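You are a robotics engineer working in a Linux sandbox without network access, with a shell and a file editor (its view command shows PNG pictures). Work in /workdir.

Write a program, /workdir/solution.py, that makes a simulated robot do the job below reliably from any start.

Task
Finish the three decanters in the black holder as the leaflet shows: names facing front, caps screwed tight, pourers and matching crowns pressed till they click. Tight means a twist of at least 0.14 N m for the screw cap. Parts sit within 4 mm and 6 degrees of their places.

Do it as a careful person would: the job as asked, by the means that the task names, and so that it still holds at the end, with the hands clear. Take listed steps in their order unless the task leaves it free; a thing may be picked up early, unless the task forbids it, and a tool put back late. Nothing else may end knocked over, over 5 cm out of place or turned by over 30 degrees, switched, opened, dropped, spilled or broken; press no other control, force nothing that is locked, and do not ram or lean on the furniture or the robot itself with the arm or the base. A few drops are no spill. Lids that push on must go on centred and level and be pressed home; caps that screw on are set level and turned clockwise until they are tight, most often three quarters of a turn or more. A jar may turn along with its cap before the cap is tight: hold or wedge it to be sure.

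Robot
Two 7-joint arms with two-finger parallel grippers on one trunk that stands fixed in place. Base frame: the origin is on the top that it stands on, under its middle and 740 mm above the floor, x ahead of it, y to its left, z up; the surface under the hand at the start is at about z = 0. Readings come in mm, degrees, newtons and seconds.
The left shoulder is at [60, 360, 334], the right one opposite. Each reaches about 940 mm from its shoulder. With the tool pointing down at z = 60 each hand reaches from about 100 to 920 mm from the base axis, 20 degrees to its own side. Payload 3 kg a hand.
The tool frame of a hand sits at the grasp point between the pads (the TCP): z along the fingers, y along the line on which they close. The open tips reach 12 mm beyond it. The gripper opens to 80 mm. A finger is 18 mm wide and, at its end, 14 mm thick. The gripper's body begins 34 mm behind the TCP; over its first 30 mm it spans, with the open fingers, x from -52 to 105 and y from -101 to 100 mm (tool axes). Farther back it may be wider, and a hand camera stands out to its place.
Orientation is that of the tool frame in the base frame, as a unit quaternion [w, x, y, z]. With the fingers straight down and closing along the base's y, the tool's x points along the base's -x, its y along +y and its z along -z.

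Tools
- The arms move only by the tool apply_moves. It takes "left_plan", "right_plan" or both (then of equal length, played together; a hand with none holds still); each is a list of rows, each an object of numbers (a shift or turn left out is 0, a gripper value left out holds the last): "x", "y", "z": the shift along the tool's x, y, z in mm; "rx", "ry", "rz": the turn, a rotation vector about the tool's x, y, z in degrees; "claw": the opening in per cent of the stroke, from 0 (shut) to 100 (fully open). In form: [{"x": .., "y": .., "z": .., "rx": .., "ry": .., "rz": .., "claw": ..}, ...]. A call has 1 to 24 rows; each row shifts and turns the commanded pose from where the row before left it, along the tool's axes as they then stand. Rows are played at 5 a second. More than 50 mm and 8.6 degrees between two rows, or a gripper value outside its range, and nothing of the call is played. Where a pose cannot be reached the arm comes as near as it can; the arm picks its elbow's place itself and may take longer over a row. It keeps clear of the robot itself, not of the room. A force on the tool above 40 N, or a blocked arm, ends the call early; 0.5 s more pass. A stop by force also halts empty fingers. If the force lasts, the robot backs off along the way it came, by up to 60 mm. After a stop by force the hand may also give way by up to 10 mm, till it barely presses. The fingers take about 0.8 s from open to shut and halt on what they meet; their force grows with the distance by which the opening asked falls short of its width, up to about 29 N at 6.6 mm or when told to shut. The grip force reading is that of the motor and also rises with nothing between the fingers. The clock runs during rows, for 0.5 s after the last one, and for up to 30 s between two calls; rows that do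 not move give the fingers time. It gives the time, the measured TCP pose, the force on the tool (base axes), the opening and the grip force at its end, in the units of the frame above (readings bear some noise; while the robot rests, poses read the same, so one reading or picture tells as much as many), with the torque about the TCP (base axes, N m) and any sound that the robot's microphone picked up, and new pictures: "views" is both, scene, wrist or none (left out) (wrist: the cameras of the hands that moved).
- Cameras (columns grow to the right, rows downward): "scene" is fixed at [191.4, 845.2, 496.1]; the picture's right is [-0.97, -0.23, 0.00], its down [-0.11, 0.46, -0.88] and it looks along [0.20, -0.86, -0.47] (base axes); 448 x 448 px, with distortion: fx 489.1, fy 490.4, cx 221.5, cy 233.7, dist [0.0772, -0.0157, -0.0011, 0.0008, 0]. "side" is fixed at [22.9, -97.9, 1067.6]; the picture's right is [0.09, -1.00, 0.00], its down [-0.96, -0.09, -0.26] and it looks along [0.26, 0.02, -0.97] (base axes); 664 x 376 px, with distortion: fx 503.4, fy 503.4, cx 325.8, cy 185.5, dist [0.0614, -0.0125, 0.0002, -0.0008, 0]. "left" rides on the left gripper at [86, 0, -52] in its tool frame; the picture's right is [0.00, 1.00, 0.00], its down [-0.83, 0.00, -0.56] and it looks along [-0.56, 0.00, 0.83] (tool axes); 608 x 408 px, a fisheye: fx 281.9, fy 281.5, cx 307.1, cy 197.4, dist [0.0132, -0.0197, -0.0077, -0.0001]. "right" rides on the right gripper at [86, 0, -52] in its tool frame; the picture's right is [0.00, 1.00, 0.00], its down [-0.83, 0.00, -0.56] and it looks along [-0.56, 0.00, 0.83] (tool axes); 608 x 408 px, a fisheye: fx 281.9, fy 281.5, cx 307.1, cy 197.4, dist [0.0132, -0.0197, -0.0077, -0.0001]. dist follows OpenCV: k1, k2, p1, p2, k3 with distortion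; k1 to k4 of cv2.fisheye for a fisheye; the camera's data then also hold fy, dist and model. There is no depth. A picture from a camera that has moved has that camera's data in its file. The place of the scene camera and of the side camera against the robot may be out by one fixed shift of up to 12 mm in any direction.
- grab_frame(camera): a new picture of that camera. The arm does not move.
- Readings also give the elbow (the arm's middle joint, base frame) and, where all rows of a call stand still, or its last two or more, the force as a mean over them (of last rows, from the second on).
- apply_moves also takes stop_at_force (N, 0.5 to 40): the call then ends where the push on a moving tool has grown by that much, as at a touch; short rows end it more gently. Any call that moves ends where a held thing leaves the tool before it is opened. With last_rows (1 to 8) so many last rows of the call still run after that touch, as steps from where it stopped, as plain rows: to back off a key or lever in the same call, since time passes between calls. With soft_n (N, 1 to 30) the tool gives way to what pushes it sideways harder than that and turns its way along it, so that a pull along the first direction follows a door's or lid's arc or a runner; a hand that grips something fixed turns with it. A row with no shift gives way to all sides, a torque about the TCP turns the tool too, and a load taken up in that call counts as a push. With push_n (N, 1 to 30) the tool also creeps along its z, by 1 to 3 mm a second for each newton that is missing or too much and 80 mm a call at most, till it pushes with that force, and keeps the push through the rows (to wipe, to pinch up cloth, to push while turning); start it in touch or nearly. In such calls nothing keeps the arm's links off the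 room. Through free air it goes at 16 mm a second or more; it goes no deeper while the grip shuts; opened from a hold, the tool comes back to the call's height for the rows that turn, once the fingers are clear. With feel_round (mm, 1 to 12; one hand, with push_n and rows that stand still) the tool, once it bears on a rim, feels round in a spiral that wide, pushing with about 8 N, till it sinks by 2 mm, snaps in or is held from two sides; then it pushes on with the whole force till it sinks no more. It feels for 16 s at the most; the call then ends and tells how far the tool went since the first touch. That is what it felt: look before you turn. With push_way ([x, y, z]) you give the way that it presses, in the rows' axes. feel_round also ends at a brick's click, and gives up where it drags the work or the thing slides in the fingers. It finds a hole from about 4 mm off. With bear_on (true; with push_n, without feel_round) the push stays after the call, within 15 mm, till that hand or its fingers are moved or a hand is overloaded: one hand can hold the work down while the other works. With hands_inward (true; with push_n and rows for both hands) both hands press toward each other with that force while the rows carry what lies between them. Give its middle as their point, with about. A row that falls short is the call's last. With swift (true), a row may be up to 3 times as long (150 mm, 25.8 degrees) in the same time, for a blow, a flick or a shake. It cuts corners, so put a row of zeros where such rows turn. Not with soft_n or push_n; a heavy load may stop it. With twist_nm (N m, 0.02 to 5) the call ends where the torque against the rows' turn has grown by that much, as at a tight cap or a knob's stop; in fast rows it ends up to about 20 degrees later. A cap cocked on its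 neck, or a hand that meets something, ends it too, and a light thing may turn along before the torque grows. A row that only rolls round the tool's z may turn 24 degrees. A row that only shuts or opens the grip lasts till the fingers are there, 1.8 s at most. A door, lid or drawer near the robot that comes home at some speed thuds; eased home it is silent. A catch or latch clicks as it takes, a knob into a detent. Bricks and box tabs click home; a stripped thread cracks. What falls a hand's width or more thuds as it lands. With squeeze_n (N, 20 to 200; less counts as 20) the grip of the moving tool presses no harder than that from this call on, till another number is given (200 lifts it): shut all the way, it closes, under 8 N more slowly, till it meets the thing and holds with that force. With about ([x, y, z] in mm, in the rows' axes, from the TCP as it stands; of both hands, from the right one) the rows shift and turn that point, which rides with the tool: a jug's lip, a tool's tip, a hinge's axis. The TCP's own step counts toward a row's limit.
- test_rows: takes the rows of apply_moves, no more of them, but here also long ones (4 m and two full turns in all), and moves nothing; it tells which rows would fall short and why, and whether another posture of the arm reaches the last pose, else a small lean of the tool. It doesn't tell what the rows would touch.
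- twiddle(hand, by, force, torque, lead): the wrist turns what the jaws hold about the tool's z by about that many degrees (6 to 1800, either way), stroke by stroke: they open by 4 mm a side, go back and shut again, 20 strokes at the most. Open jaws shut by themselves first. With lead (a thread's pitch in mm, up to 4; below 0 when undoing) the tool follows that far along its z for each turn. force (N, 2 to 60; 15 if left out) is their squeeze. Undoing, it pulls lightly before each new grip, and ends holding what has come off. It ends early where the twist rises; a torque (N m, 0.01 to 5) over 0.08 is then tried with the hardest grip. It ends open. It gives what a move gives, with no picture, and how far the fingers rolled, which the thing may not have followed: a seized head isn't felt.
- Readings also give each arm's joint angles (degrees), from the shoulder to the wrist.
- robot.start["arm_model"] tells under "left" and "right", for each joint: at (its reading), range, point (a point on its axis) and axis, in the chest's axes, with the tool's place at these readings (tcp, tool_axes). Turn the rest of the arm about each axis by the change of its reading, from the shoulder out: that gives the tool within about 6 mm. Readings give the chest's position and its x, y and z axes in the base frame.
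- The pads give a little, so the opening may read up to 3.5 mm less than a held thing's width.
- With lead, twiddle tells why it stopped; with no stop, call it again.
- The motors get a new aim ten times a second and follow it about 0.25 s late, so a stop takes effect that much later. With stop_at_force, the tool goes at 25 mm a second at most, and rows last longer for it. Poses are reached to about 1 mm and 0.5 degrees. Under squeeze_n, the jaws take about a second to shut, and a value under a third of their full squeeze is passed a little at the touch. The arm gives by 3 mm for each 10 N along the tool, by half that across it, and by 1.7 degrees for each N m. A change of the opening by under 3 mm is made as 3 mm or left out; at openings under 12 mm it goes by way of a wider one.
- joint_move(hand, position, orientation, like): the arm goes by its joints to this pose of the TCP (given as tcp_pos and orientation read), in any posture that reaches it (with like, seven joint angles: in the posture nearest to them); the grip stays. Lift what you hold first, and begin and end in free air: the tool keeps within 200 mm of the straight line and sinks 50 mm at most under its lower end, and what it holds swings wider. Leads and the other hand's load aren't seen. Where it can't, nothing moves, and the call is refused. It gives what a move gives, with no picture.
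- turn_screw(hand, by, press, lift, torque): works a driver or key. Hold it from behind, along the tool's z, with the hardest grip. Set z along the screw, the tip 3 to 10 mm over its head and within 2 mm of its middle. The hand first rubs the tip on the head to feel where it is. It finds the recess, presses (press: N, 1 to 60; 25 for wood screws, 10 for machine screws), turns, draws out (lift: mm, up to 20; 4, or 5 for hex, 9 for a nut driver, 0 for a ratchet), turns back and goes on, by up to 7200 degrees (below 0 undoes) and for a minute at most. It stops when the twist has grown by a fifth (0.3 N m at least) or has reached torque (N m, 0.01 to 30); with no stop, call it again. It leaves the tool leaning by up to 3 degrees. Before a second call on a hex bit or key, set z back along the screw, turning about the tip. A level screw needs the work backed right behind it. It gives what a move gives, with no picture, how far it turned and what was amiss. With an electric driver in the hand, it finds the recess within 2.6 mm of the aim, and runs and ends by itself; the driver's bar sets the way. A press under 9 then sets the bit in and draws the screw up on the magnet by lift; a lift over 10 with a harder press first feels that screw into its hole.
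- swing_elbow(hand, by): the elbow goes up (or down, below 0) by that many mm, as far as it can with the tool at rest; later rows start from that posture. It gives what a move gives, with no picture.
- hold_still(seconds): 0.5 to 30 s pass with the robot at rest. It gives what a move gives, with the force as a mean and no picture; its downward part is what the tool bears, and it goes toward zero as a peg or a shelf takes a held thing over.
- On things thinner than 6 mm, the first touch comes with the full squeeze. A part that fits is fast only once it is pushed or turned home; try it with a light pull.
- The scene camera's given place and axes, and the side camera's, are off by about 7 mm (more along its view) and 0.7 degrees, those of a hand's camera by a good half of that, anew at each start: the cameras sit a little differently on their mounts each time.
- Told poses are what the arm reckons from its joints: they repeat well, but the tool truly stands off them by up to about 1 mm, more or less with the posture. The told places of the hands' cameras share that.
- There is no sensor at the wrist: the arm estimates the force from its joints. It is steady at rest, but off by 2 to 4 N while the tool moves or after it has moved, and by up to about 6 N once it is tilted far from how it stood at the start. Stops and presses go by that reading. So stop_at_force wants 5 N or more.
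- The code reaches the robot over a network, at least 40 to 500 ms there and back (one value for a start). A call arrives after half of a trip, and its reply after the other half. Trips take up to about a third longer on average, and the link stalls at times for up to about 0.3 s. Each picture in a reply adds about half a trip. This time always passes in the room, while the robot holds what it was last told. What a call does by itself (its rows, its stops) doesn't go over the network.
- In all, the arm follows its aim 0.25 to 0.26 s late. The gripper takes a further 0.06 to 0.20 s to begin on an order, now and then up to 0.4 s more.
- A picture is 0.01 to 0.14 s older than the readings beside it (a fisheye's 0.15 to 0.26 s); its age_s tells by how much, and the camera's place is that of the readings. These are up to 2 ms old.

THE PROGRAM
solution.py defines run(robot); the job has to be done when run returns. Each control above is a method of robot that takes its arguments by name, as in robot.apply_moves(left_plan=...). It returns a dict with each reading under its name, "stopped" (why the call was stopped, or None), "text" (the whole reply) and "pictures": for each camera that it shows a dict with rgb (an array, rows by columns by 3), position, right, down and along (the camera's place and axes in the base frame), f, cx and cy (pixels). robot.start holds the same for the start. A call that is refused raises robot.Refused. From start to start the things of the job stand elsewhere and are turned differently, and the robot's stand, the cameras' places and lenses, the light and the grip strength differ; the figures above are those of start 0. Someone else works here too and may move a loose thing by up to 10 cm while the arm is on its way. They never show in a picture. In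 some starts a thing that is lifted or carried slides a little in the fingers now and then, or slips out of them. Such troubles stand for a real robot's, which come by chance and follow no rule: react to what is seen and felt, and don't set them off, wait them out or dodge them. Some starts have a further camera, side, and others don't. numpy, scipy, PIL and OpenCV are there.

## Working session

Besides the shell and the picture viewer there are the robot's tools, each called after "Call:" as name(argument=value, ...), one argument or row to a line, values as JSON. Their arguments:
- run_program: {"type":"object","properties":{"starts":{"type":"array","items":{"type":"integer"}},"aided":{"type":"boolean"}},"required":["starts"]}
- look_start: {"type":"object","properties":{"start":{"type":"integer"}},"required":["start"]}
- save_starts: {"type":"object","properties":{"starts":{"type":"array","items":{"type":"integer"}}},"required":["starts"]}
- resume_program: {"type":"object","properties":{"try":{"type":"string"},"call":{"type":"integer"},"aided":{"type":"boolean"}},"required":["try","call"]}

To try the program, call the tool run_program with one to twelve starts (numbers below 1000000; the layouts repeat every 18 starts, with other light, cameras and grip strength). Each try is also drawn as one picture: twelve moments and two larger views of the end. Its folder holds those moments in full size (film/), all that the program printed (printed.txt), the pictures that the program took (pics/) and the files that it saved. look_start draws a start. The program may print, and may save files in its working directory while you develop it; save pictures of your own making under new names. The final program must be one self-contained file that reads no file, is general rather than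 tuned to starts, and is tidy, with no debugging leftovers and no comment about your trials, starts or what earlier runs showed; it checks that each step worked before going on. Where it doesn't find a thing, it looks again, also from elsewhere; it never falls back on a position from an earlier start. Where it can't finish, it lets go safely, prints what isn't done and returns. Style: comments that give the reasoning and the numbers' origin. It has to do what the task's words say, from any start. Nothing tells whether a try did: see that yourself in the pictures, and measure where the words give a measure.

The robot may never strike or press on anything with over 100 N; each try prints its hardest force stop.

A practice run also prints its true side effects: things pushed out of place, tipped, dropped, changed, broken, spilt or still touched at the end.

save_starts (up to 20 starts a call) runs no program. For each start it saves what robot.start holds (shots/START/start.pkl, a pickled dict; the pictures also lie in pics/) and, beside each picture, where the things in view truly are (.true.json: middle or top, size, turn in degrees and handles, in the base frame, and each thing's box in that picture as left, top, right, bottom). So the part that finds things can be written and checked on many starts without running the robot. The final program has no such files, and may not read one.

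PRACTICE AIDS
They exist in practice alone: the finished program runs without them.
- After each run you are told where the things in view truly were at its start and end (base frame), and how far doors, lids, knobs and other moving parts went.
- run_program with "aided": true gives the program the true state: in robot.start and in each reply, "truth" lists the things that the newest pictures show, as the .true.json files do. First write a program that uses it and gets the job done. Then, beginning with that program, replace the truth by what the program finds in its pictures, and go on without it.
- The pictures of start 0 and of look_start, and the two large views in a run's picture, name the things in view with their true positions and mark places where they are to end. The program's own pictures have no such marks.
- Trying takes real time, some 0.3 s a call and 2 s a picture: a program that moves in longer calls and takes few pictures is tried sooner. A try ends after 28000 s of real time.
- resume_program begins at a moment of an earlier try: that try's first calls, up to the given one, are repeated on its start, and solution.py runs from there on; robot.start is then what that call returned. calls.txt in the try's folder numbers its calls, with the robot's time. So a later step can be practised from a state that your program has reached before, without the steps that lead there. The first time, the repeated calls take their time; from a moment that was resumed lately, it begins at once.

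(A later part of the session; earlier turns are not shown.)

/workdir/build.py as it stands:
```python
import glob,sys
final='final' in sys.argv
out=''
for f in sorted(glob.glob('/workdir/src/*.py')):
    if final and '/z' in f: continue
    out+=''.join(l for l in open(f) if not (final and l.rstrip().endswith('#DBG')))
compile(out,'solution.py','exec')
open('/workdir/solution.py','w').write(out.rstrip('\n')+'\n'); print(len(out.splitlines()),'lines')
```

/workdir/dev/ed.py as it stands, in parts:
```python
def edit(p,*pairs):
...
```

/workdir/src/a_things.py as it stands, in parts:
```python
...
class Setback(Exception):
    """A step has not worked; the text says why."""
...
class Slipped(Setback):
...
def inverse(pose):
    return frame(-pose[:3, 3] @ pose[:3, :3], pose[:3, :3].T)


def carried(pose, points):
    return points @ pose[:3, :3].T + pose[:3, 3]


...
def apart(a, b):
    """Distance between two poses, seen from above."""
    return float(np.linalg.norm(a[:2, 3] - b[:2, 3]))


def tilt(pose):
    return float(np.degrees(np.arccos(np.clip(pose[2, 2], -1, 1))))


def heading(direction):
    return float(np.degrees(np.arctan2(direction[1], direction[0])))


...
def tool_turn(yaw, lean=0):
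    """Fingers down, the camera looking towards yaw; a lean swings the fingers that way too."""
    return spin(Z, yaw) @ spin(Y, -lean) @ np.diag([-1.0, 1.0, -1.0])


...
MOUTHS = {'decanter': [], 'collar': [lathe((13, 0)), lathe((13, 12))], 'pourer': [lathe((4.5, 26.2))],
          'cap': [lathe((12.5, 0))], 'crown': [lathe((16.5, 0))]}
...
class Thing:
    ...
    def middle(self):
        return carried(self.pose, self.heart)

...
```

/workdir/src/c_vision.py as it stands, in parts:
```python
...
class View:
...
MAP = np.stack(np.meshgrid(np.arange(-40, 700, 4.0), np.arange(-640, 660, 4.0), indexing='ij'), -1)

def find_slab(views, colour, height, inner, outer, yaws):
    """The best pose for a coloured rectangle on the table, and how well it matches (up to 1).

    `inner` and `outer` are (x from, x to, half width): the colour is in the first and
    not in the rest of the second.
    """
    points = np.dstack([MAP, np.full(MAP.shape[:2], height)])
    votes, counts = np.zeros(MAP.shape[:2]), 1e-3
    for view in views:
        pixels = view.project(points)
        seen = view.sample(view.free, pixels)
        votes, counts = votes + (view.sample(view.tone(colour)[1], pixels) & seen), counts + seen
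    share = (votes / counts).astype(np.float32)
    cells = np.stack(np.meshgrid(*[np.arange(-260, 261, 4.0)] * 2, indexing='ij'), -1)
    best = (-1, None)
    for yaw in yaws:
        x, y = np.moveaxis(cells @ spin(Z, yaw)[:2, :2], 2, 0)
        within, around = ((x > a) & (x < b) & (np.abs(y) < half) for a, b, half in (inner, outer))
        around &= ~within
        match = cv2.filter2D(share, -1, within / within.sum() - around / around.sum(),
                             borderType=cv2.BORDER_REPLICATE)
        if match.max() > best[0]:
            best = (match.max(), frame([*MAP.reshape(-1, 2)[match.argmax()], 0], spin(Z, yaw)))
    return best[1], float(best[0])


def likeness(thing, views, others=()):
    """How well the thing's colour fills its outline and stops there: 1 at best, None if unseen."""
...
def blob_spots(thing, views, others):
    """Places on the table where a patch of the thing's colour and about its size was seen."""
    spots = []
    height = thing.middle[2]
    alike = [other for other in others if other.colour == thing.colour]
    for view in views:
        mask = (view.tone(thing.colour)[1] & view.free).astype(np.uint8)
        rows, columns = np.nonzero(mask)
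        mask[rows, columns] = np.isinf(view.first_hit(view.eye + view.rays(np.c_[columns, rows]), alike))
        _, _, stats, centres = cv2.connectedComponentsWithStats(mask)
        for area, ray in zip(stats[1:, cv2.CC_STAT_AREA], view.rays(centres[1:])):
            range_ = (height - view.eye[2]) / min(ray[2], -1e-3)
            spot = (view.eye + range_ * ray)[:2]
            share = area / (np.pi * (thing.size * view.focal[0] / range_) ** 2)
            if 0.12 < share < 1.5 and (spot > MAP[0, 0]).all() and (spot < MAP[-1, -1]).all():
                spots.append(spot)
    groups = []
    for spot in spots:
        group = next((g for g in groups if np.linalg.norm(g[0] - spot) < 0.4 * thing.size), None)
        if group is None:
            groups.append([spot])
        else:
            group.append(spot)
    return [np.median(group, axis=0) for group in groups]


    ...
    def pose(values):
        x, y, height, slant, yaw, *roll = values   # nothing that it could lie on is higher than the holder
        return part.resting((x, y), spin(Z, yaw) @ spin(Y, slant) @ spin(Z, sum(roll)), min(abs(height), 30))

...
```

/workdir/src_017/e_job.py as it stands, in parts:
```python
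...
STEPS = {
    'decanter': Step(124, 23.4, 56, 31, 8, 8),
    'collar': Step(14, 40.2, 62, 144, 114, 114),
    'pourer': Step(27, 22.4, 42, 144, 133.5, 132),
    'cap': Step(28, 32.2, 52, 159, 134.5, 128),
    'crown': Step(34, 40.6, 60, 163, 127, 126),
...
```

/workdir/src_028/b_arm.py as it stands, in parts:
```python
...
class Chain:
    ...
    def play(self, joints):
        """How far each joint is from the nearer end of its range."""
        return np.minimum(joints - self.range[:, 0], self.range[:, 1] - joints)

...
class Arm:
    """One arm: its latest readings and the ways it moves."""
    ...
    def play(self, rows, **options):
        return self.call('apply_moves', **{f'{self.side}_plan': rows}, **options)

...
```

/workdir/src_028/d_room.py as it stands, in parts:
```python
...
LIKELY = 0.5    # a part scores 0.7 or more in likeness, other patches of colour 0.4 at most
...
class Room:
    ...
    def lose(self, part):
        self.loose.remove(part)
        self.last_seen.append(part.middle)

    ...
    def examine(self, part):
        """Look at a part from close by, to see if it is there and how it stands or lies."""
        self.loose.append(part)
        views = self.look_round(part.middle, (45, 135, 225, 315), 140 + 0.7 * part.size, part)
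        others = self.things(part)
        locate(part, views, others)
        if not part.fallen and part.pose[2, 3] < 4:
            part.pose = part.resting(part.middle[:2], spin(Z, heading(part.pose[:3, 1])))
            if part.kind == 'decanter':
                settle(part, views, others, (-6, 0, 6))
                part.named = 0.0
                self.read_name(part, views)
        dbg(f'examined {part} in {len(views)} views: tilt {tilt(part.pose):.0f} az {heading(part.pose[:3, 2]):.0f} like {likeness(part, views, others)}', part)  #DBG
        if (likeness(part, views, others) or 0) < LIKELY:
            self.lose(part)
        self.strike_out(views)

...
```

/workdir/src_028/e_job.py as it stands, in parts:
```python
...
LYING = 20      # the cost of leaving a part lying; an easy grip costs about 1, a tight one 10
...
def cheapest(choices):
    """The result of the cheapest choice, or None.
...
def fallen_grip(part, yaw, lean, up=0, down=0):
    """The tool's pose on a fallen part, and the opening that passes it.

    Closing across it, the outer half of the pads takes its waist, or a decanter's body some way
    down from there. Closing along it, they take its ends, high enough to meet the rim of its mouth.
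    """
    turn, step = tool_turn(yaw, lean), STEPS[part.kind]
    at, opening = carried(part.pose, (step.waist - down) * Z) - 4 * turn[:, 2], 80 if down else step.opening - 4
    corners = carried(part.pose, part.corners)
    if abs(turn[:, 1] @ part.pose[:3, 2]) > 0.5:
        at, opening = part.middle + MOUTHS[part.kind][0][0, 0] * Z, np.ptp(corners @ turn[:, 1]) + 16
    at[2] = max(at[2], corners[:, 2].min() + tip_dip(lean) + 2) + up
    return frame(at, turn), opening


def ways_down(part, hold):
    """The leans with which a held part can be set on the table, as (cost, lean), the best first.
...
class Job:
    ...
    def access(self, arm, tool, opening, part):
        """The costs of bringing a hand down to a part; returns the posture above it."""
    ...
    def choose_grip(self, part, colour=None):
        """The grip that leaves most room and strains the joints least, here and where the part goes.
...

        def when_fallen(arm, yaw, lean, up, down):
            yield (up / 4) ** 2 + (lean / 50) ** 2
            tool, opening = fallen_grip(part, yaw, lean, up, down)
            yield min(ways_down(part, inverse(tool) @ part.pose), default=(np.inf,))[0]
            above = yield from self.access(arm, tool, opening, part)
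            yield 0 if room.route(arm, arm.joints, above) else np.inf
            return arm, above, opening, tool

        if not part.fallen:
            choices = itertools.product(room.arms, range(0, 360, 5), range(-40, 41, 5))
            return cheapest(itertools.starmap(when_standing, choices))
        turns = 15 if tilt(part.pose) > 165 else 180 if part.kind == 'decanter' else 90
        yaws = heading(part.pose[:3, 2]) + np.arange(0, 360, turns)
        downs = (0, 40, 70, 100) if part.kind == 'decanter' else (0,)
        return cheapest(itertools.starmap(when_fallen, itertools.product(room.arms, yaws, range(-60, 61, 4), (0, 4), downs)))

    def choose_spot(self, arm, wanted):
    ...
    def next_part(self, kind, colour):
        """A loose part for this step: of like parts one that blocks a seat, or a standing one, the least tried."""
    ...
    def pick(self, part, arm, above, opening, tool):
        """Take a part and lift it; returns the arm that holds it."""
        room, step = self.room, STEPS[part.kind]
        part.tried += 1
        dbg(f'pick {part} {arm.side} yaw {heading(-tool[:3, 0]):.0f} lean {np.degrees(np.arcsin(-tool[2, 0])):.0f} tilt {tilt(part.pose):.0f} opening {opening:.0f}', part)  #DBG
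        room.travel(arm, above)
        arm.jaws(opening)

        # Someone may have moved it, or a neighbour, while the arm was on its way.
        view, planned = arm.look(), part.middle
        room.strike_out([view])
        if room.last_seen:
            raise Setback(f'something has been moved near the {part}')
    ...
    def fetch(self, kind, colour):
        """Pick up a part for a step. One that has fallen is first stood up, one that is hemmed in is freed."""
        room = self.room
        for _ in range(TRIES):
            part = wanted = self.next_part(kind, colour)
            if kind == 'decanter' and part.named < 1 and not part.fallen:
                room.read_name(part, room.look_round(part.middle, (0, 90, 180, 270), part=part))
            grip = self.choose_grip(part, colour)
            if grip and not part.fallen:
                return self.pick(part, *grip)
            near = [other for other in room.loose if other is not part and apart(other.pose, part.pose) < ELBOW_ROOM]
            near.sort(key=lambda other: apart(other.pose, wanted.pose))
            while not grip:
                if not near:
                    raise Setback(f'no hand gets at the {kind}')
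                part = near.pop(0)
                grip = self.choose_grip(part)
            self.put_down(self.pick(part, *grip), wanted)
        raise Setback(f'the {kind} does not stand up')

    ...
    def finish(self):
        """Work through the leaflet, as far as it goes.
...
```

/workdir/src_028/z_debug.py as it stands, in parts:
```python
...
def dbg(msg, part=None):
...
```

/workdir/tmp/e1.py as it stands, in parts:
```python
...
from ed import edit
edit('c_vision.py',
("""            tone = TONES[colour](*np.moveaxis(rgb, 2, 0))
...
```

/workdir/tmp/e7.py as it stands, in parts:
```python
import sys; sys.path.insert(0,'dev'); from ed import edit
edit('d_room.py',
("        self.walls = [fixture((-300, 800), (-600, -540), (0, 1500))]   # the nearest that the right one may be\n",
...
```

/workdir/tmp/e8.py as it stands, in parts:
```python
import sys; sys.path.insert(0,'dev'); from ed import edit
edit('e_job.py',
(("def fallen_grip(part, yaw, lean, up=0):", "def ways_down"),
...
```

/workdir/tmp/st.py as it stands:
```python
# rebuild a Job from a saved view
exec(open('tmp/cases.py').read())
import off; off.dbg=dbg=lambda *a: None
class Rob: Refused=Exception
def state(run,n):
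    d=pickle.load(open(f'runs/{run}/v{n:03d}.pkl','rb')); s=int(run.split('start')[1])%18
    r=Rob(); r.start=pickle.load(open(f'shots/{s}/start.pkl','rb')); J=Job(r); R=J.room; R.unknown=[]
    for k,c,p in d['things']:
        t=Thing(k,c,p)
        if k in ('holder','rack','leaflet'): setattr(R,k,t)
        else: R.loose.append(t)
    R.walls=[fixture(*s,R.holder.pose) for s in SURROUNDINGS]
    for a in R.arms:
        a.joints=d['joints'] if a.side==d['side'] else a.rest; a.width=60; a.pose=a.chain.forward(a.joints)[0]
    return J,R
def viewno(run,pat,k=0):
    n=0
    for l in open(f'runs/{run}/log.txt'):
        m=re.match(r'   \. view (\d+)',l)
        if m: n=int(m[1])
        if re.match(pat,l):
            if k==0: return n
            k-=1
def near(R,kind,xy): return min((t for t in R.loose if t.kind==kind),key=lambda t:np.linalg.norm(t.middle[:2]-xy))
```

View /workdir/runs/029_start28/film.png

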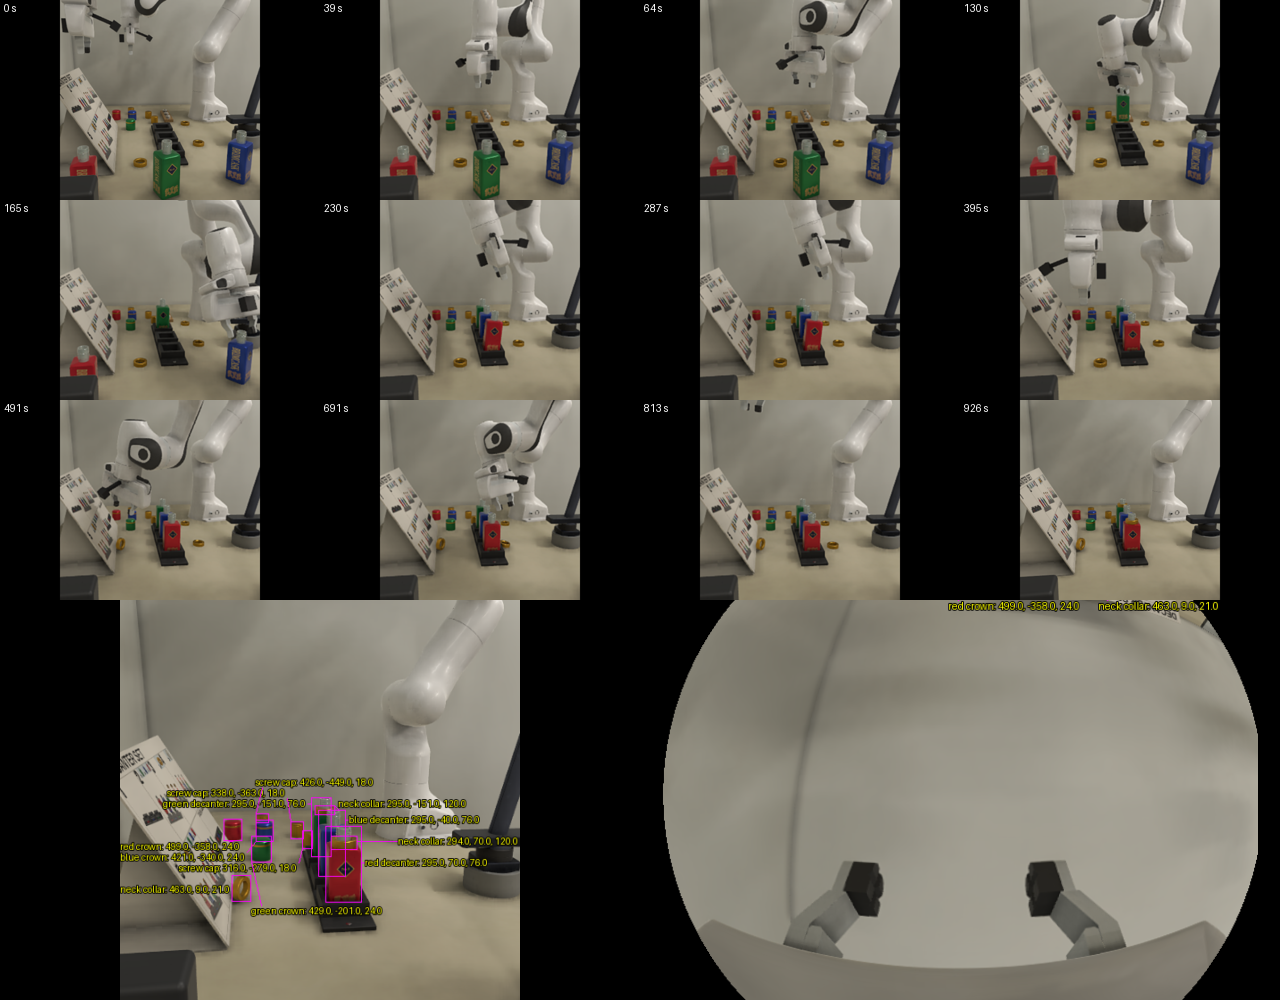

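```bash
cd /workdir && cat tmp/cases.py | head -30; cat > tmp/stuck.py <<'E'
exec(open('tmp/st.py').read())
for run,kind,xy in (('029_start44','pourer',(327,-331)),('029_start3','pourer',(323,4)),('029_start11','pourer',(362,-96)),('029_start28','collar',(463,9))):
    n=viewno(run,'SETBACK no hand')
    J,R=state(run,n)
    p=near(R,kind,xy); t=time.time()
    g=J.choose_grip(p)
    print(run,n,p.middle.round(),round(tilt(p.pose)),g and (g[0].side,heading(-g[3][:3,0])),round(time.time()-t,1))
    for o in R.loose:
        if o is not p and apart(o.pose,p.pose)<150 and o.pose[2,3]<5: print('   ',o,o.middle.round(),bool(J.choose_grip(o)))
    print([ (str(o),o.middle.round().tolist()) for o in R.loose if o.kind==kind])
E
python3 tmp/stuck.py
```

```text
import re,sys; sys.path.insert(0,'dev')
from off import *
def cases(runs=('019_start11','019_start12')):
    out=[]
    for run in runs:
        vs=[]
        for l in open(f'/workdir/runs/{run}/log.txt'):
            m=re.match(r'   \. view (\d+)',l)
            if m: vs.append(int(m[1]))
            m=re.match(r'examined (.*) in (\d+) views: tilt (\d+).*true (\[.*\]) yaw (\S+) tilt (\d+)',l)
            if m and int(m[2]):
                w=m[1].split(); kind=w[-1]; col=w[0] if len(w)>1 else {'pourer':'pale'}.get(kind,'gold')
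                out.append(dict(run=run,kind=kind,col=col,views=vs[-int(m[2]):],got=int(m[3]),at=np.array(eval(m[4])),yaw=float(m[5]),tilt=int(m[6])))
    return out
def prep(c,off=(3,-2)):
    arms,V=load(c['run'],c['views'],True)
    others=[Thing(k,cc,p) for k,cc,p in V[0].d['things']]
    others=[o for o in others if o.kind!=c['kind'] or np.linalg.norm(o.middle[:2]-c['at'][:2])>30]
    return Thing(c['kind'],c['col'],frame([c['at'][0]+off[0],c['at'][1]+off[1],0])),V,others
def crop(v,part,img=None,draw=True,n=150):
    p=v.project(part.middle).astype(int); R=int(part.size*1.4*282/np.linalg.norm(part.middle-v.eye))
    raw=np.pad(v.raw if img is None else img,((200,200),(200,200),(0,0))); k=n/(2*R)
    im=cv2.resize(raw[p[1]-R+200:p[1]+R+200,p[0]-R+200:p[0]+R+200],(n,n),interpolation=cv2.INTER_CUBIC)
    if draw:
        for q in v.outline(part,(),MOUTHS[part.kind])[1]: cv2.circle(im,tuple(((q-p+R+.5)*k).astype(int)),0,(255,0,255))
    return im[::-1,::-1]
029_start44 112 [ 327. -331.   12.] 68 ('left', -112.43938081642091) 3.5
    red crown [ 420. -341.   24.] True
    cap [ 356. -283.   18.] True
    cap [ 352. -444.   18.] True
    cap [ 307. -378.   18.] True
[('pourer', [327.0, -331.0, 12.0]), ('pourer', [738.0, -337.0, 16.0]), ('pourer', [295.0, 71.0, 145.0])]
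029_start3 78 [323.   4.  19.] 95 None 3.5
[('pourer', [323.0, 4.0, 19.0]), ('pourer', [295.0, 171.0, 145.0]), ('pourer', [295.0, -50.0, 145.0])]
029_start11 70 [363. -95.  12.] 87 None 3.5
[('pourer', [363.0, -95.0, 12.0]), ('pourer', [296.0, 71.0, 145.0]), ('pourer', [296.0, -150.0, 145.0])]
029_start28 87 [464.   9.  21.] 89 None 2.9
[('collar', [464.0, 9.0, 21.0]), ('collar', [294.0, 70.0, 120.0]), ('collar', [295.0, -150.0, 120.0])]
```

```bash
cd /workdir && cat > tmp/e2.py <<'E'
import sys; sys.path.insert(0,'dev')
from ed import edit
edit('e_job.py',
("""    turn, step = tool_turn(yaw, lean), STEPS[part.kind]
    at, opening = carried(part.pose, (step.waist - down) * Z) - 4 * turn[:, 2], 80 if down else step.opening - 4
    corners = carried(part.pose, part.corners)
    if abs(turn[:, 1] @ part.pose[:3, 2]) > 0.5:
        at, opening = part.middle + MOUTHS[part.kind][0][0, 0] * Z, np.ptp(corners @ turn[:, 1]) + 16
""","""    turn, step = tool_turn(yaw, lean), STEPS[part.kind]
    corners = carried(part.pose, part.corners)
    at, opening = carried(part.pose, (step.waist - down) * Z) - 4 * turn[:, 2], np.ptp(corners @ turn[:, 1]) + 15
    if part.kind == 'decanter':
        opening = 80 if down else step.opening - 4
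    elif abs(turn[:, 1] @ part.pose[:3, 2]) > 0.6:
        at = part.middle + MOUTHS[part.kind][0][0, 0] * Z
"""),
("""        def when_fallen(arm, yaw, lean, up, down):
            yield (up / 4) ** 2 + (lean / 50) ** 2
            tool, opening = fallen_grip(part, yaw, lean, up, down)
            yield min(ways_down(part, inverse(tool) @ part.pose), default=(np.inf,))[0]
            above = yield from self.access(arm, tool, opening, part)
""","""        def when_fallen(arm, yaw, skew, lean, up, down):
            yield (up / 4) ** 2 + (lean / 50) ** 2 + (LYING + (skew / 15) ** 2 if skew else 0)
            tool, opening = fallen_grip(part, heading(part.pose[:3, 2]) + yaw + skew, lean, up, down)
            above = yield from self.access(arm, tool, opening, part)
            yield min(ways_down(part, inverse(tool) @ part.pose), default=(np.inf,))[0]
"""),
("""        turns = 15 if tilt(part.pose) > 165 else 180 if part.kind == 'decanter' else 90
        yaws = heading(part.pose[:3, 2]) + np.arange(0, 360, turns)
        downs = (0, 40, 70, 100) if part.kind == 'decanter' else (0,)
        return cheapest(itertools.starmap(when_fallen, itertools.product(room.arms, yaws, range(-60, 61, 4), (0, 4), downs)))
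""","""        # Where no square grip has room, the hand comes in askew and the pads turn the part square.
        yaws, skews, downs = range(0, 360, 90), range(-40, 41, 10), (0,)
        if tilt(part.pose) > 165:
            yaws, skews = range(0, 360, 15), (0,)
        elif part.kind == 'decanter':
            yaws, skews, downs = (0, 180), (0, -15, 15, -30, 30), (0, 40, 70, 100)
        choices = itertools.product(room.arms, yaws, skews, range(-60, 61, 4), (0, 4), downs)
        return cheapest(itertools.starmap(when_fallen, choices))
"""),
("""        part.tried += 1
        dbg(f'pick""","""        dbg(f'pick"""),
("""            part = wanted = self.next_part(kind, colour)
""","""            part = wanted = self.next_part(kind, colour)
            part.tried += 1
"""),
("""                if not near:
                    raise Setback(f'no hand gets at the {kind}')
""","""                if not near:
                    room.lose(wanted)   # it is looked for anew, in case it was seen wrongly
                    raise Setback(f'no hand gets at the {kind}')
"""))
edit('c_vision.py',
("""def find_slab(""","""def on_map(spot):
    return (MAP[0, 0] < spot).all() and (spot < MAP[-1, -1]).all()


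def find_slab("""),
("""            if 0.12 < share < 1.5 and (spot > MAP[0, 0]).all() and (spot < MAP[-1, -1]).all():
""","""            if 0.12 < share < 1.5 and on_map(spot):
"""))
edit('d_room.py',
("""        if (likeness(part, views, others) or 0) < LIKELY:
            self.lose(part)
""","""        if (likeness(part, views, others) or 0) < LIKELY or not on_map(part.middle[:2]):
            self.lose(part)
"""))
E
python3 tmp/e2.py && python3 tmp/stuck.py
```

```text
029_start44 112 [ 327. -331.   12.] 68 ('left', -112.43938081642091) 8.1
    red crown [ 420. -341.   24.] True
    cap [ 356. -283.   18.] True
    cap [ 352. -444.   18.] True
    cap [ 307. -378.   18.] True
[('pourer', [327.0, -331.0, 12.0]), ('pourer', [738.0, -337.0, 16.0]), ('pourer', [295.0, 71.0, 145.0])]
029_start3 78 [323.   4.  19.] 95 None 12.0
[('pourer', [323.0, 4.0, 19.0]), ('pourer', [295.0, 171.0, 145.0]), ('pourer', [295.0, -50.0, 145.0])]
029_start11 70 [363. -95.  12.] 87 ('left', 176.54602253276232) 14.9
[('pourer', [363.0, -95.0, 12.0]), ('pourer', [296.0, 71.0, 145.0]), ('pourer', [296.0, -150.0, 145.0])]
029_start28 87 [464.   9.  21.] 89 ('left', -2.843754721515943) 9.6
[('collar', [464.0, 9.0, 21.0]), ('collar', [294.0, 70.0, 120.0]), ('collar', [295.0, -150.0, 120.0])]
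```

```bash
cd /workdir && cat > dev/zz_test_slip2.py <<'E'

def run(robot):
    job = Job(robot); room = job.room
    rng = np.random.default_rng(int(abs(robot.start['left_tcp_pos'][1]) * 10))
    state = dict(left=6, armed=None)
    real_set_on, real_swing = job.set_on, Arm.swing
    def drop(arm):
        part = arm.held; state['armed'] = None; state['left'] -= 1
        dbg(f'DROP {part} from {part.middle.round()}')
        arm.held = None
        arm.play([{'claw': (arm.width + 7) / 0.8}]); arm.call('hold_still', seconds=0.5); arm.play([{'claw': 0}])
        raise Slipped(part)
    def set_on(arm, colour):
        if state['left'] and rng.random() < (0.15 if arm.held.kind == 'decanter' else 0.35):
            state['armed'] = rng.choice([0, 1, 1])
            if state['armed'] == 0: drop(arm)
        return real_set_on(arm, colour)
    def swing(arm, joints):
        if state['armed'] and arm.held:
            real_swing(arm, arm.joints + rng.uniform(0.2, 0.8) * (joints - arm.joints)); drop(arm)
        real_swing(arm, joints)
    real_call = Arm.call
    def call(arm, control, **a):
        reply = real_call(arm, control, **a)
        if control == 'twiddle' and not state.get('undone'):
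            state['undone'] = True; reply = dict(reply); reply['fingers rolled'] = 100
        return reply
    Arm.call = call
    job.set_on, Arm.swing = set_on, swing
    job.finish()
    undone = ', '.join(f'{kind} ({colour})' for kind, colour in job.undone())
    print(f'not done: {undone}' if undone else 'done')
E
cp dev/zz_test_slip2.py src/zz_test.py; python3 build.py
```

```text
1778 lines
```

Call:
run_program(
  starts=[44,3,11,28,49,52],
  aided=true,
)

```text
start 44: the program ran to its end; ended at 1732 s after 868 calls; force stops 0; side effects: none; picture: runs/030_start44/film.png
truly, at the start (base frame, mm): red decanter middle [367.0, 371.0, 68.0], turned -81.0 degrees; neck collar middle [178.0, -94.0, 6.0], turned 156.0 degrees; blue decanter middle [166.0, 237.0, 68.0], turned -19.0 degrees; neck collar middle [513.0, -316.0, 6.0], turned -177.0 degrees; green decanter middle [401.0, 191.0, 68.0], turned -138.0 degrees; neck collar middle [168.0, 94.0, 6.0], turned -123.0 degrees; pourer middle [245.0, -315.0, 15.0], turned -90.0 degrees; screw cap middle [356.0, -282.0, 18.0], turned -117.0 degrees; red crown middle [420.0, -341.0, 24.0], turned 75.0 degrees; pourer middle [245.0, -370.0, 15.0], turned -90.0 degrees; screw cap middle [308.0, -377.0, 18.0], turned -98.0 degrees; blue crown middle [489.0, -429.0, 24.0], turned -121.0 degrees; pourer middle [245.0, -425.0, 15.0], turned -90.0 degrees; screw cap middle [352.0, -443.0, 18.0], turned 168.0 degrees; green crown middle [396.0, -168.0, 24.0], turned -125.0 degrees; decanter leaflet middle [628.0, -26.0, 133.0], turned -89.0 degrees
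truly, at the end (base frame, mm): red decanter middle [295.0, 70.0, 76.0], turned -88.0 degrees; neck collar middle [295.0, -40.0, 120.0], turned 38.0 degrees; blue decanter middle [295.0, -40.0, 76.0], turned 92.0 degrees; neck collar middle [295.0, 70.0, 120.0], turned -116.0 degrees; green decanter middle [295.0, -149.0, 76.0], turned 90.0 degrees; neck collar middle [295.0, -150.0, 120.0], turned -30.0 degrees; pourer middle [295.0, -149.0, 145.0], turned -179.0 degrees; screw cap middle [295.0, -149.0, 145.0], turned -16.0 degrees; red crown middle [295.0, 70.0, 150.0], turned -165.0 degrees; pourer middle [295.0, -40.0, 145.0], turned -111.0 degrees; screw cap middle [295.0, -40.0, 145.0], turned -97.0 degrees; blue crown middle [295.0, -40.0, 150.0], turned -1.0 degrees; pourer middle [295.0, 70.0, 145.0], turned 152.0 degrees; screw cap middle [295.0, 70.0, 145.0], turned -100.0 degrees; green crown middle [295.0, -149.0, 150.0], turned -4.0 degrees
the red decanter has slipped out of the fingers
the pourer has slipped out of the fingers
the pourer has slipped out of the fingers
the cap did not come tight
the green crown has slipped out of the fingers
done

start 3: the program ran to its end; ended at 2047 s after 1008 calls; force stops 0; side effects: none; picture: runs/030_start3/film.png
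truly, at the start (base frame, mm): red decanter middle [275.0, 476.0, 68.0], turned 93.0 degrees; neck collar middle [403.0, 340.0, 6.0], turned -177.0 degrees; blue decanter middle [175.0, 235.0, 68.0], turned -15.0 degrees; neck collar middle [437.0, 51.0, 6.0], turned -180.0 degrees; green decanter middle [483.0, 259.0, 68.0], turned -116.0 degrees; neck collar middle [448.0, -38.0, 6.0], turned 169.0 degrees; pourer middle [245.0, -215.0, 15.0], turned -90.0 degrees; screw cap middle [320.0, -215.0, 18.0], turned 71.0 degrees; red crown middle [398.0, -266.0, 24.0], turned -93.0 degrees; pourer middle [245.0, -270.0, 15.0], turned -90.0 degrees; screw cap middle [341.0, -279.0, 18.0], turned -84.0 degrees; blue crown middle [498.0, -328.0, 24.0], turned 115.0 degrees; pourer middle [245.0, -325.0, 15.0], turned -90.0 degrees; screw cap middle [418.0, -333.0, 18.0], turned -127.0 degrees; green crown middle [430.0, -132.0, 24.0], turned -92.0 degrees; decanter leaflet middle [608.0, -14.0, 133.0], turned -89.0 degrees
truly, at the end (base frame, mm): red decanter middle [295.0, 170.0, 76.0], turned -89.0 degrees; neck collar middle [295.0, -51.0, 120.0], turned 24.0 degrees; blue decanter middle [295.0, 60.0, 76.0], turned -88.0 degrees; neck collar middle [294.0, 60.0, 120.0], turned -88.0 degrees; green decanter middle [295.0, -50.0, 76.0], turned 92.0 degrees; neck collar middle [295.0, 170.0, 120.0], turned -99.0 degrees; pourer middle [295.0, -50.0, 145.0], turned -119.0 degrees; screw cap middle [295.0, 60.0, 145.0], turned -4.0 degrees; red crown middle [295.0, 170.0, 150.0], turned 177.0 degrees; pourer middle [295.0, 60.0, 145.0], turned 163.0 degrees; screw cap middle [295.0, 170.0, 145.0], turned -56.0 degrees; blue crown middle [295.0, 60.0, 150.0],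 turned 17.0 degrees; pourer middle [295.0, 170.0, 145.0], turned -148.0 degrees; screw cap middle [295.0, -50.0, 145.0], turned -7.0 degrees; green crown middle [295.0, -50.0, 150.0], turned 145.0 degrees
the pourer has slipped out of the fingers
the cap did not come tight
the cap has slipped out of the fingers
the cap has slipped out of the fingers
the red crown has slipped out of the fingers
the red crown has slipped out of the fingers
done

start 11: the program ran to its end; ended at 1997 s after 986 calls; force stops 1, the hardest at 40 N; side effects: none; picture: runs/030_start11/film.png
truly, at the start (base frame, mm): red decanter middle [481.0, 305.0, 68.0], turned -57.0 degrees; neck collar middle [424.0, 64.0, 6.0], turned -130.0 degrees; blue decanter middle [195.0, 176.0, 68.0], turned -59.0 degrees; neck collar middle [180.0, 43.0, 6.0], turned 23.0 degrees; green decanter middle [323.0, 204.0, 68.0], turned -105.0 degrees; neck collar middle [446.0, -189.0, 6.0], turned 15.0 degrees; pourer middle [245.0, -315.0, 15.0], turned -90.0 degrees; screw cap middle [334.0, -315.0, 18.0], turned -121.0 degrees; red crown middle [498.0, -343.0, 24.0], turned -89.0 degrees; pourer middle [245.0, -370.0, 15.0], turned -90.0 degrees; screw cap middle [339.0, -394.0, 18.0], turned -114.0 degrees; blue crown middle [438.0, -381.0, 24.0], turned -97.0 degrees; pourer middle [245.0, -425.0, 15.0], turned -90.0 degrees; screw cap middle [298.0, -509.0, 18.0], turned -171.0 degrees; green crown middle [432.0, -303.0, 24.0], turned -82.0 degrees; decanter leaflet middle [597.0, 41.0, 133.0], turned -90.0 degrees
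truly, at the end (base frame, mm): red decanter middle [295.0, 70.0, 76.0], turned -91.0 degrees; neck collar middle [295.0, -151.0, 120.0], turned 81.0 degrees; blue decanter middle [295.0, -40.0, 76.0], turned -89.0 degrees; neck collar middle [296.0, 71.0, 120.0], turned 174.0 degrees; green decanter middle [295.0, -150.0, 76.0], turned -90.0 degrees; neck collar middle [296.0, -39.0, 120.0], turned -135.0 degrees; pourer middle [295.0, -40.0, 145.0], turned -71.0 degrees; screw cap middle [334.0, -315.0, 18.0], turned -121.0 degrees; red crown middle [498.0, -343.0, 24.0], turned -89.0 degrees; pourer middle [295.0, 70.0, 145.0], turned 147.0 degrees; screw cap middle [339.0, -394.0, 18.0], turned -114.0 degrees; blue crown middle [438.0, -381.0, 24.0], turned -97.0 degrees; pourer middle [405.0, -116.0, 12.0], turned 72.0 degrees; screw cap middle [298.0, -509.0, 18.0], turned -171.0 degrees; green crown middle [432.0, -303.0, 24.0], turned -82.0 degrees
the red decanter has slipped out of the fingers
the hand does not get down to the red decanter
the hand does not get down to the red decanter
the red decanter does not go on
the red decanter has slipped out of the fingers
the collar has slipped out of the fingers
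the pourer has slipped out of the fingers
the pourer has slipped out of the fingers
the pourer has slipped out of the fingers
the pourer has slipped out of the fingers
the pourer did not click
the pourer has slipped out of the fingers
not done: pourer (green), cap (green), cap (blue), cap (red), crown (green), crown (blue), crown (red)

start 28: the program ran to its end; ended at 771 s after 451 calls; force stops 0; side effects: none; picture: runs/030_start28/film.png
truly, at the start (base frame, mm): red decanter middle [530.0, 292.0, 68.0], turned 1.0 degrees; neck collar middle [175.0, -243.0, 6.0], turned 62.0 degrees; blue decanter middle [135.0, 228.0, 68.0], turned -47.0 degrees; neck collar middle [400.0, 124.0, 6.0], turned -89.0 degrees; green decanter middle [342.0, 274.0, 68.0], turned -69.0 degrees; neck collar middle [178.0, -6.0, 6.0], turned -85.0 degrees; pourer middle [245.0, -315.0, 15.0], turned -90.0 degrees; screw cap middle [316.0, -279.0, 18.0], turned -91.0 degrees; red crown middle [499.0, -358.0, 24.0], turned -95.0 degrees; pourer middle [245.0, -370.0, 15.0], turned -90.0 degrees; screw cap middle [338.0, -363.0, 18.0], turned -154.0 degrees; blue crown middle [421.0, -340.0, 24.0], turned -88.0 degrees; pourer middle [245.0, -425.0, 15.0], turned -90.0 degrees; screw cap middle [426.0, -449.0, 18.0], turned -95.0 degrees; green crown middle [429.0, -201.0, 24.0], turned -116.0 degrees; decanter leaflet middle [576.0, -29.0, 133.0], turned -88.0 degrees
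truly, at the end (base frame, mm): red decanter middle [295.0, 70.0, 76.0], turned -90.0 degrees; neck collar middle [172.0, -242.0, 6.0], turned 60.0 degrees; blue decanter middle [295.0, -39.0, 76.0], turned 90.0 degrees; neck collar middle [294.0, 71.0, 120.0], turned 49.0 degrees; green decanter middle [296.0, -150.0, 76.0], turned 90.0 degrees; neck collar middle [295.0, -41.0, 120.0], turned -19.0 degrees; pourer middle [245.0, -315.0, 15.0], turned -90.0 degrees; screw cap middle [316.0, -279.0, 18.0], turned -91.0 degrees; red crown middle [499.0, -358.0, 24.0], turned -95.0 degrees; pourer middle [245.0, -370.0, 15.0], turned -90.0 degrees; screw cap middle [338.0, -363.0, 18.0], turned -154.0 degrees; blue crown middle [421.0, -340.0, 24.0], turned -88.0 degrees; pourer middle [245.0, -425.0, 15.0], turned -90.0 degrees; screw cap middle [426.0, -449.0, 18.0], turned -95.0 degrees; green crown middle [429.0, -201.0, 24.0], turned -116.0 degrees
the collar has slipped out of the fingers
the collar has slipped out of the fingers
the collar has slipped out of the fingers
the collar has slipped out of the fingers
the collar has slipped out of the fingers
joint_move was refused: it found no way there; nothing moved
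the collar has slipped out of the fingers
not done: collar (green), pourer (green), pourer (blue), pourer (red), cap (green), cap (blue), cap (red), crown (green), crown (blue), crown (red)

start 49: the program ran to its end; ended at 2536 s after 1117 calls; force stops 0; side effects: none; picture: runs/030_start49/film.png
truly, at the start (base frame, mm): red decanter middle [323.0, 309.0, 68.0], turned -41.0 degrees; neck collar middle [504.0, 259.0, 6.0], turned 17.0 degrees; blue decanter middle [288.0, 210.0, 68.0], turned -39.0 degrees; neck collar middle [409.0, 99.0, 6.0], turned 89.0 degrees; green decanter middle [380.0, 198.0, 68.0], turned -102.0 degrees; neck collar middle [424.0, -2.0, 6.0], turned -169.0 degrees; pourer middle [245.0, -315.0, 15.0], turned -90.0 degrees; screw cap middle [426.0, -274.0, 18.0], turned -91.0 degrees; red crown middle [463.0, -348.0, 24.0], turned -107.0 degrees; pourer middle [245.0, -370.0, 15.0], turned -90.0 degrees; screw cap middle [356.0, -382.0, 18.0], turned -116.0 degrees; blue crown middle [437.0, -433.0, 24.0], turned 30.0 degrees; pourer middle [245.0, -425.0, 15.0], turned -90.0 degrees; screw cap middle [277.0, -494.0, 18.0], turned -97.0 degrees; green crown middle [425.0, -138.0, 24.0], turned -99.0 degrees; decanter leaflet middle [606.0, -51.0, 133.0], turned -96.0 degrees
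truly, at the end (base frame, mm): red decanter middle [295.0, 70.0, 76.0], turned -91.0 degrees; neck collar middle [296.0, -150.0, 120.0], turned 20.0 degrees; blue decanter middle [295.0, -40.0, 76.0], turned -89.0 degrees; neck collar middle [295.0, -41.0, 120.0], turned 142.0 degrees; green decanter middle [295.0, -150.0, 76.0], turned -88.0 degrees; neck collar middle [295.0, 70.0, 120.0], turned 120.0 degrees; pourer middle [295.0, -150.0, 145.0], turned -29.0 degrees; screw cap middle [295.0, 70.0, 145.0], turned -18.0 degrees; red crown middle [295.0, 70.0, 150.0], turned -1.0 degrees; pourer middle [295.0, -40.0, 145.0], turned 121.0 degrees; screw cap middle [295.0, -150.0, 145.0], turned -148.0 degrees; blue crown middle [295.0, -40.0, 150.0], turned -143.0 degrees; pourer middle [295.0, 70.0, 145.0], turned 120.0 degrees; screw cap middle [295.0, -40.0, 145.0], turned 24.0 degrees; green crown middle [295.0, -150.0, 150.0], turned -67.0 degrees
the collar has slipped out of the fingers
the collar has slipped out of the fingers
the collar has slipped out of the fingers
the cap did not come tight
the fingers closed on 0.0 mm, which is not the cap
the cap has slipped out of the fingers
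the cap has slipped out of the fingers
the blue crown has slipped out of the fingers
something has been moved near the red crown
done

start 52: the program ran to its end; ended at 2097 s after 964 calls; force stops 0; side effects: none; picture: runs/030_start52/film.png
truly, at the start (base frame, mm): red decanter middle [371.0, 308.0, 68.0], turned -60.0 degrees; neck collar middle [525.0, 312.0, 6.0], turned 90.0 degrees; blue decanter middle [140.0, 209.0, 68.0], turned -12.0 degrees; neck collar middle [172.0, 116.0, 6.0], turned 147.0 degrees; green decanter middle [431.0, 145.0, 68.0], turned -92.0 degrees; neck collar middle [402.0, -69.0, 6.0], turned 44.0 degrees; pourer middle [245.0, -315.0, 15.0], turned -90.0 degrees; screw cap middle [375.0, -211.0, 18.0], turned -95.0 degrees; red crown middle [505.0, -292.0, 24.0], turned 151.0 degrees; pourer middle [245.0, -370.0, 15.0], turned -90.0 degrees; screw cap middle [333.0, -381.0, 18.0], turned -96.0 degrees; blue crown middle [486.0, -401.0, 24.0], turned -103.0 degrees; pourer middle [245.0, -425.0, 15.0], turned -90.0 degrees; screw cap middle [400.0, -450.0, 18.0], turned -83.0 degrees; green crown middle [395.0, -328.0, 24.0], turned -74.0 degrees; decanter leaflet middle [600.0, 10.0, 133.0], turned -86.0 degrees
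truly, at the end (base frame, mm): red decanter middle [295.0, 70.0, 76.0], turned -88.0 degrees; neck collar middle [295.0, -150.0, 120.0], turned 56.0 degrees; blue decanter middle [295.0, -40.0, 76.0], turned 92.0 degrees; neck collar middle [295.0, -39.0, 120.0], turned -120.0 degrees; green decanter middle [295.0, -150.0, 76.0], turned -89.0 degrees; neck collar middle [294.0, 69.0, 120.0], turned -27.0 degrees; pourer middle [295.0, -150.0, 145.0], turned -29.0 degrees; screw cap middle [295.0, -150.0, 145.0], turned -54.0 degrees; red crown middle [295.0, 70.0, 150.0], turned -119.0 degrees; pourer middle [295.0, -40.0, 145.0], turned 122.0 degrees; screw cap middle [295.0, -40.0, 145.0], turned -94.0 degrees; blue crown middle [295.0, -40.0, 150.0], turned -13.0 degrees; pourer middle [295.0, 70.0, 145.0], turned 103.0 degrees; screw cap middle [295.0, 70.0, 145.0], turned 38.0 degrees; green crown middle [295.0, -150.0, 150.0], turned 46.0 degrees
the red decanter has slipped out of the fingers
the red decanter has slipped out of the fingers
the collar has slipped out of the fingers
the pourer has slipped out of the fingers
the pourer has slipped out of the fingers
joint_move was refused: it found no way there; nothing moved
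joint_move was refused: it found no way there; nothing moved
the pourer has slipped out of the fingers
the cap did not come tight
done
```

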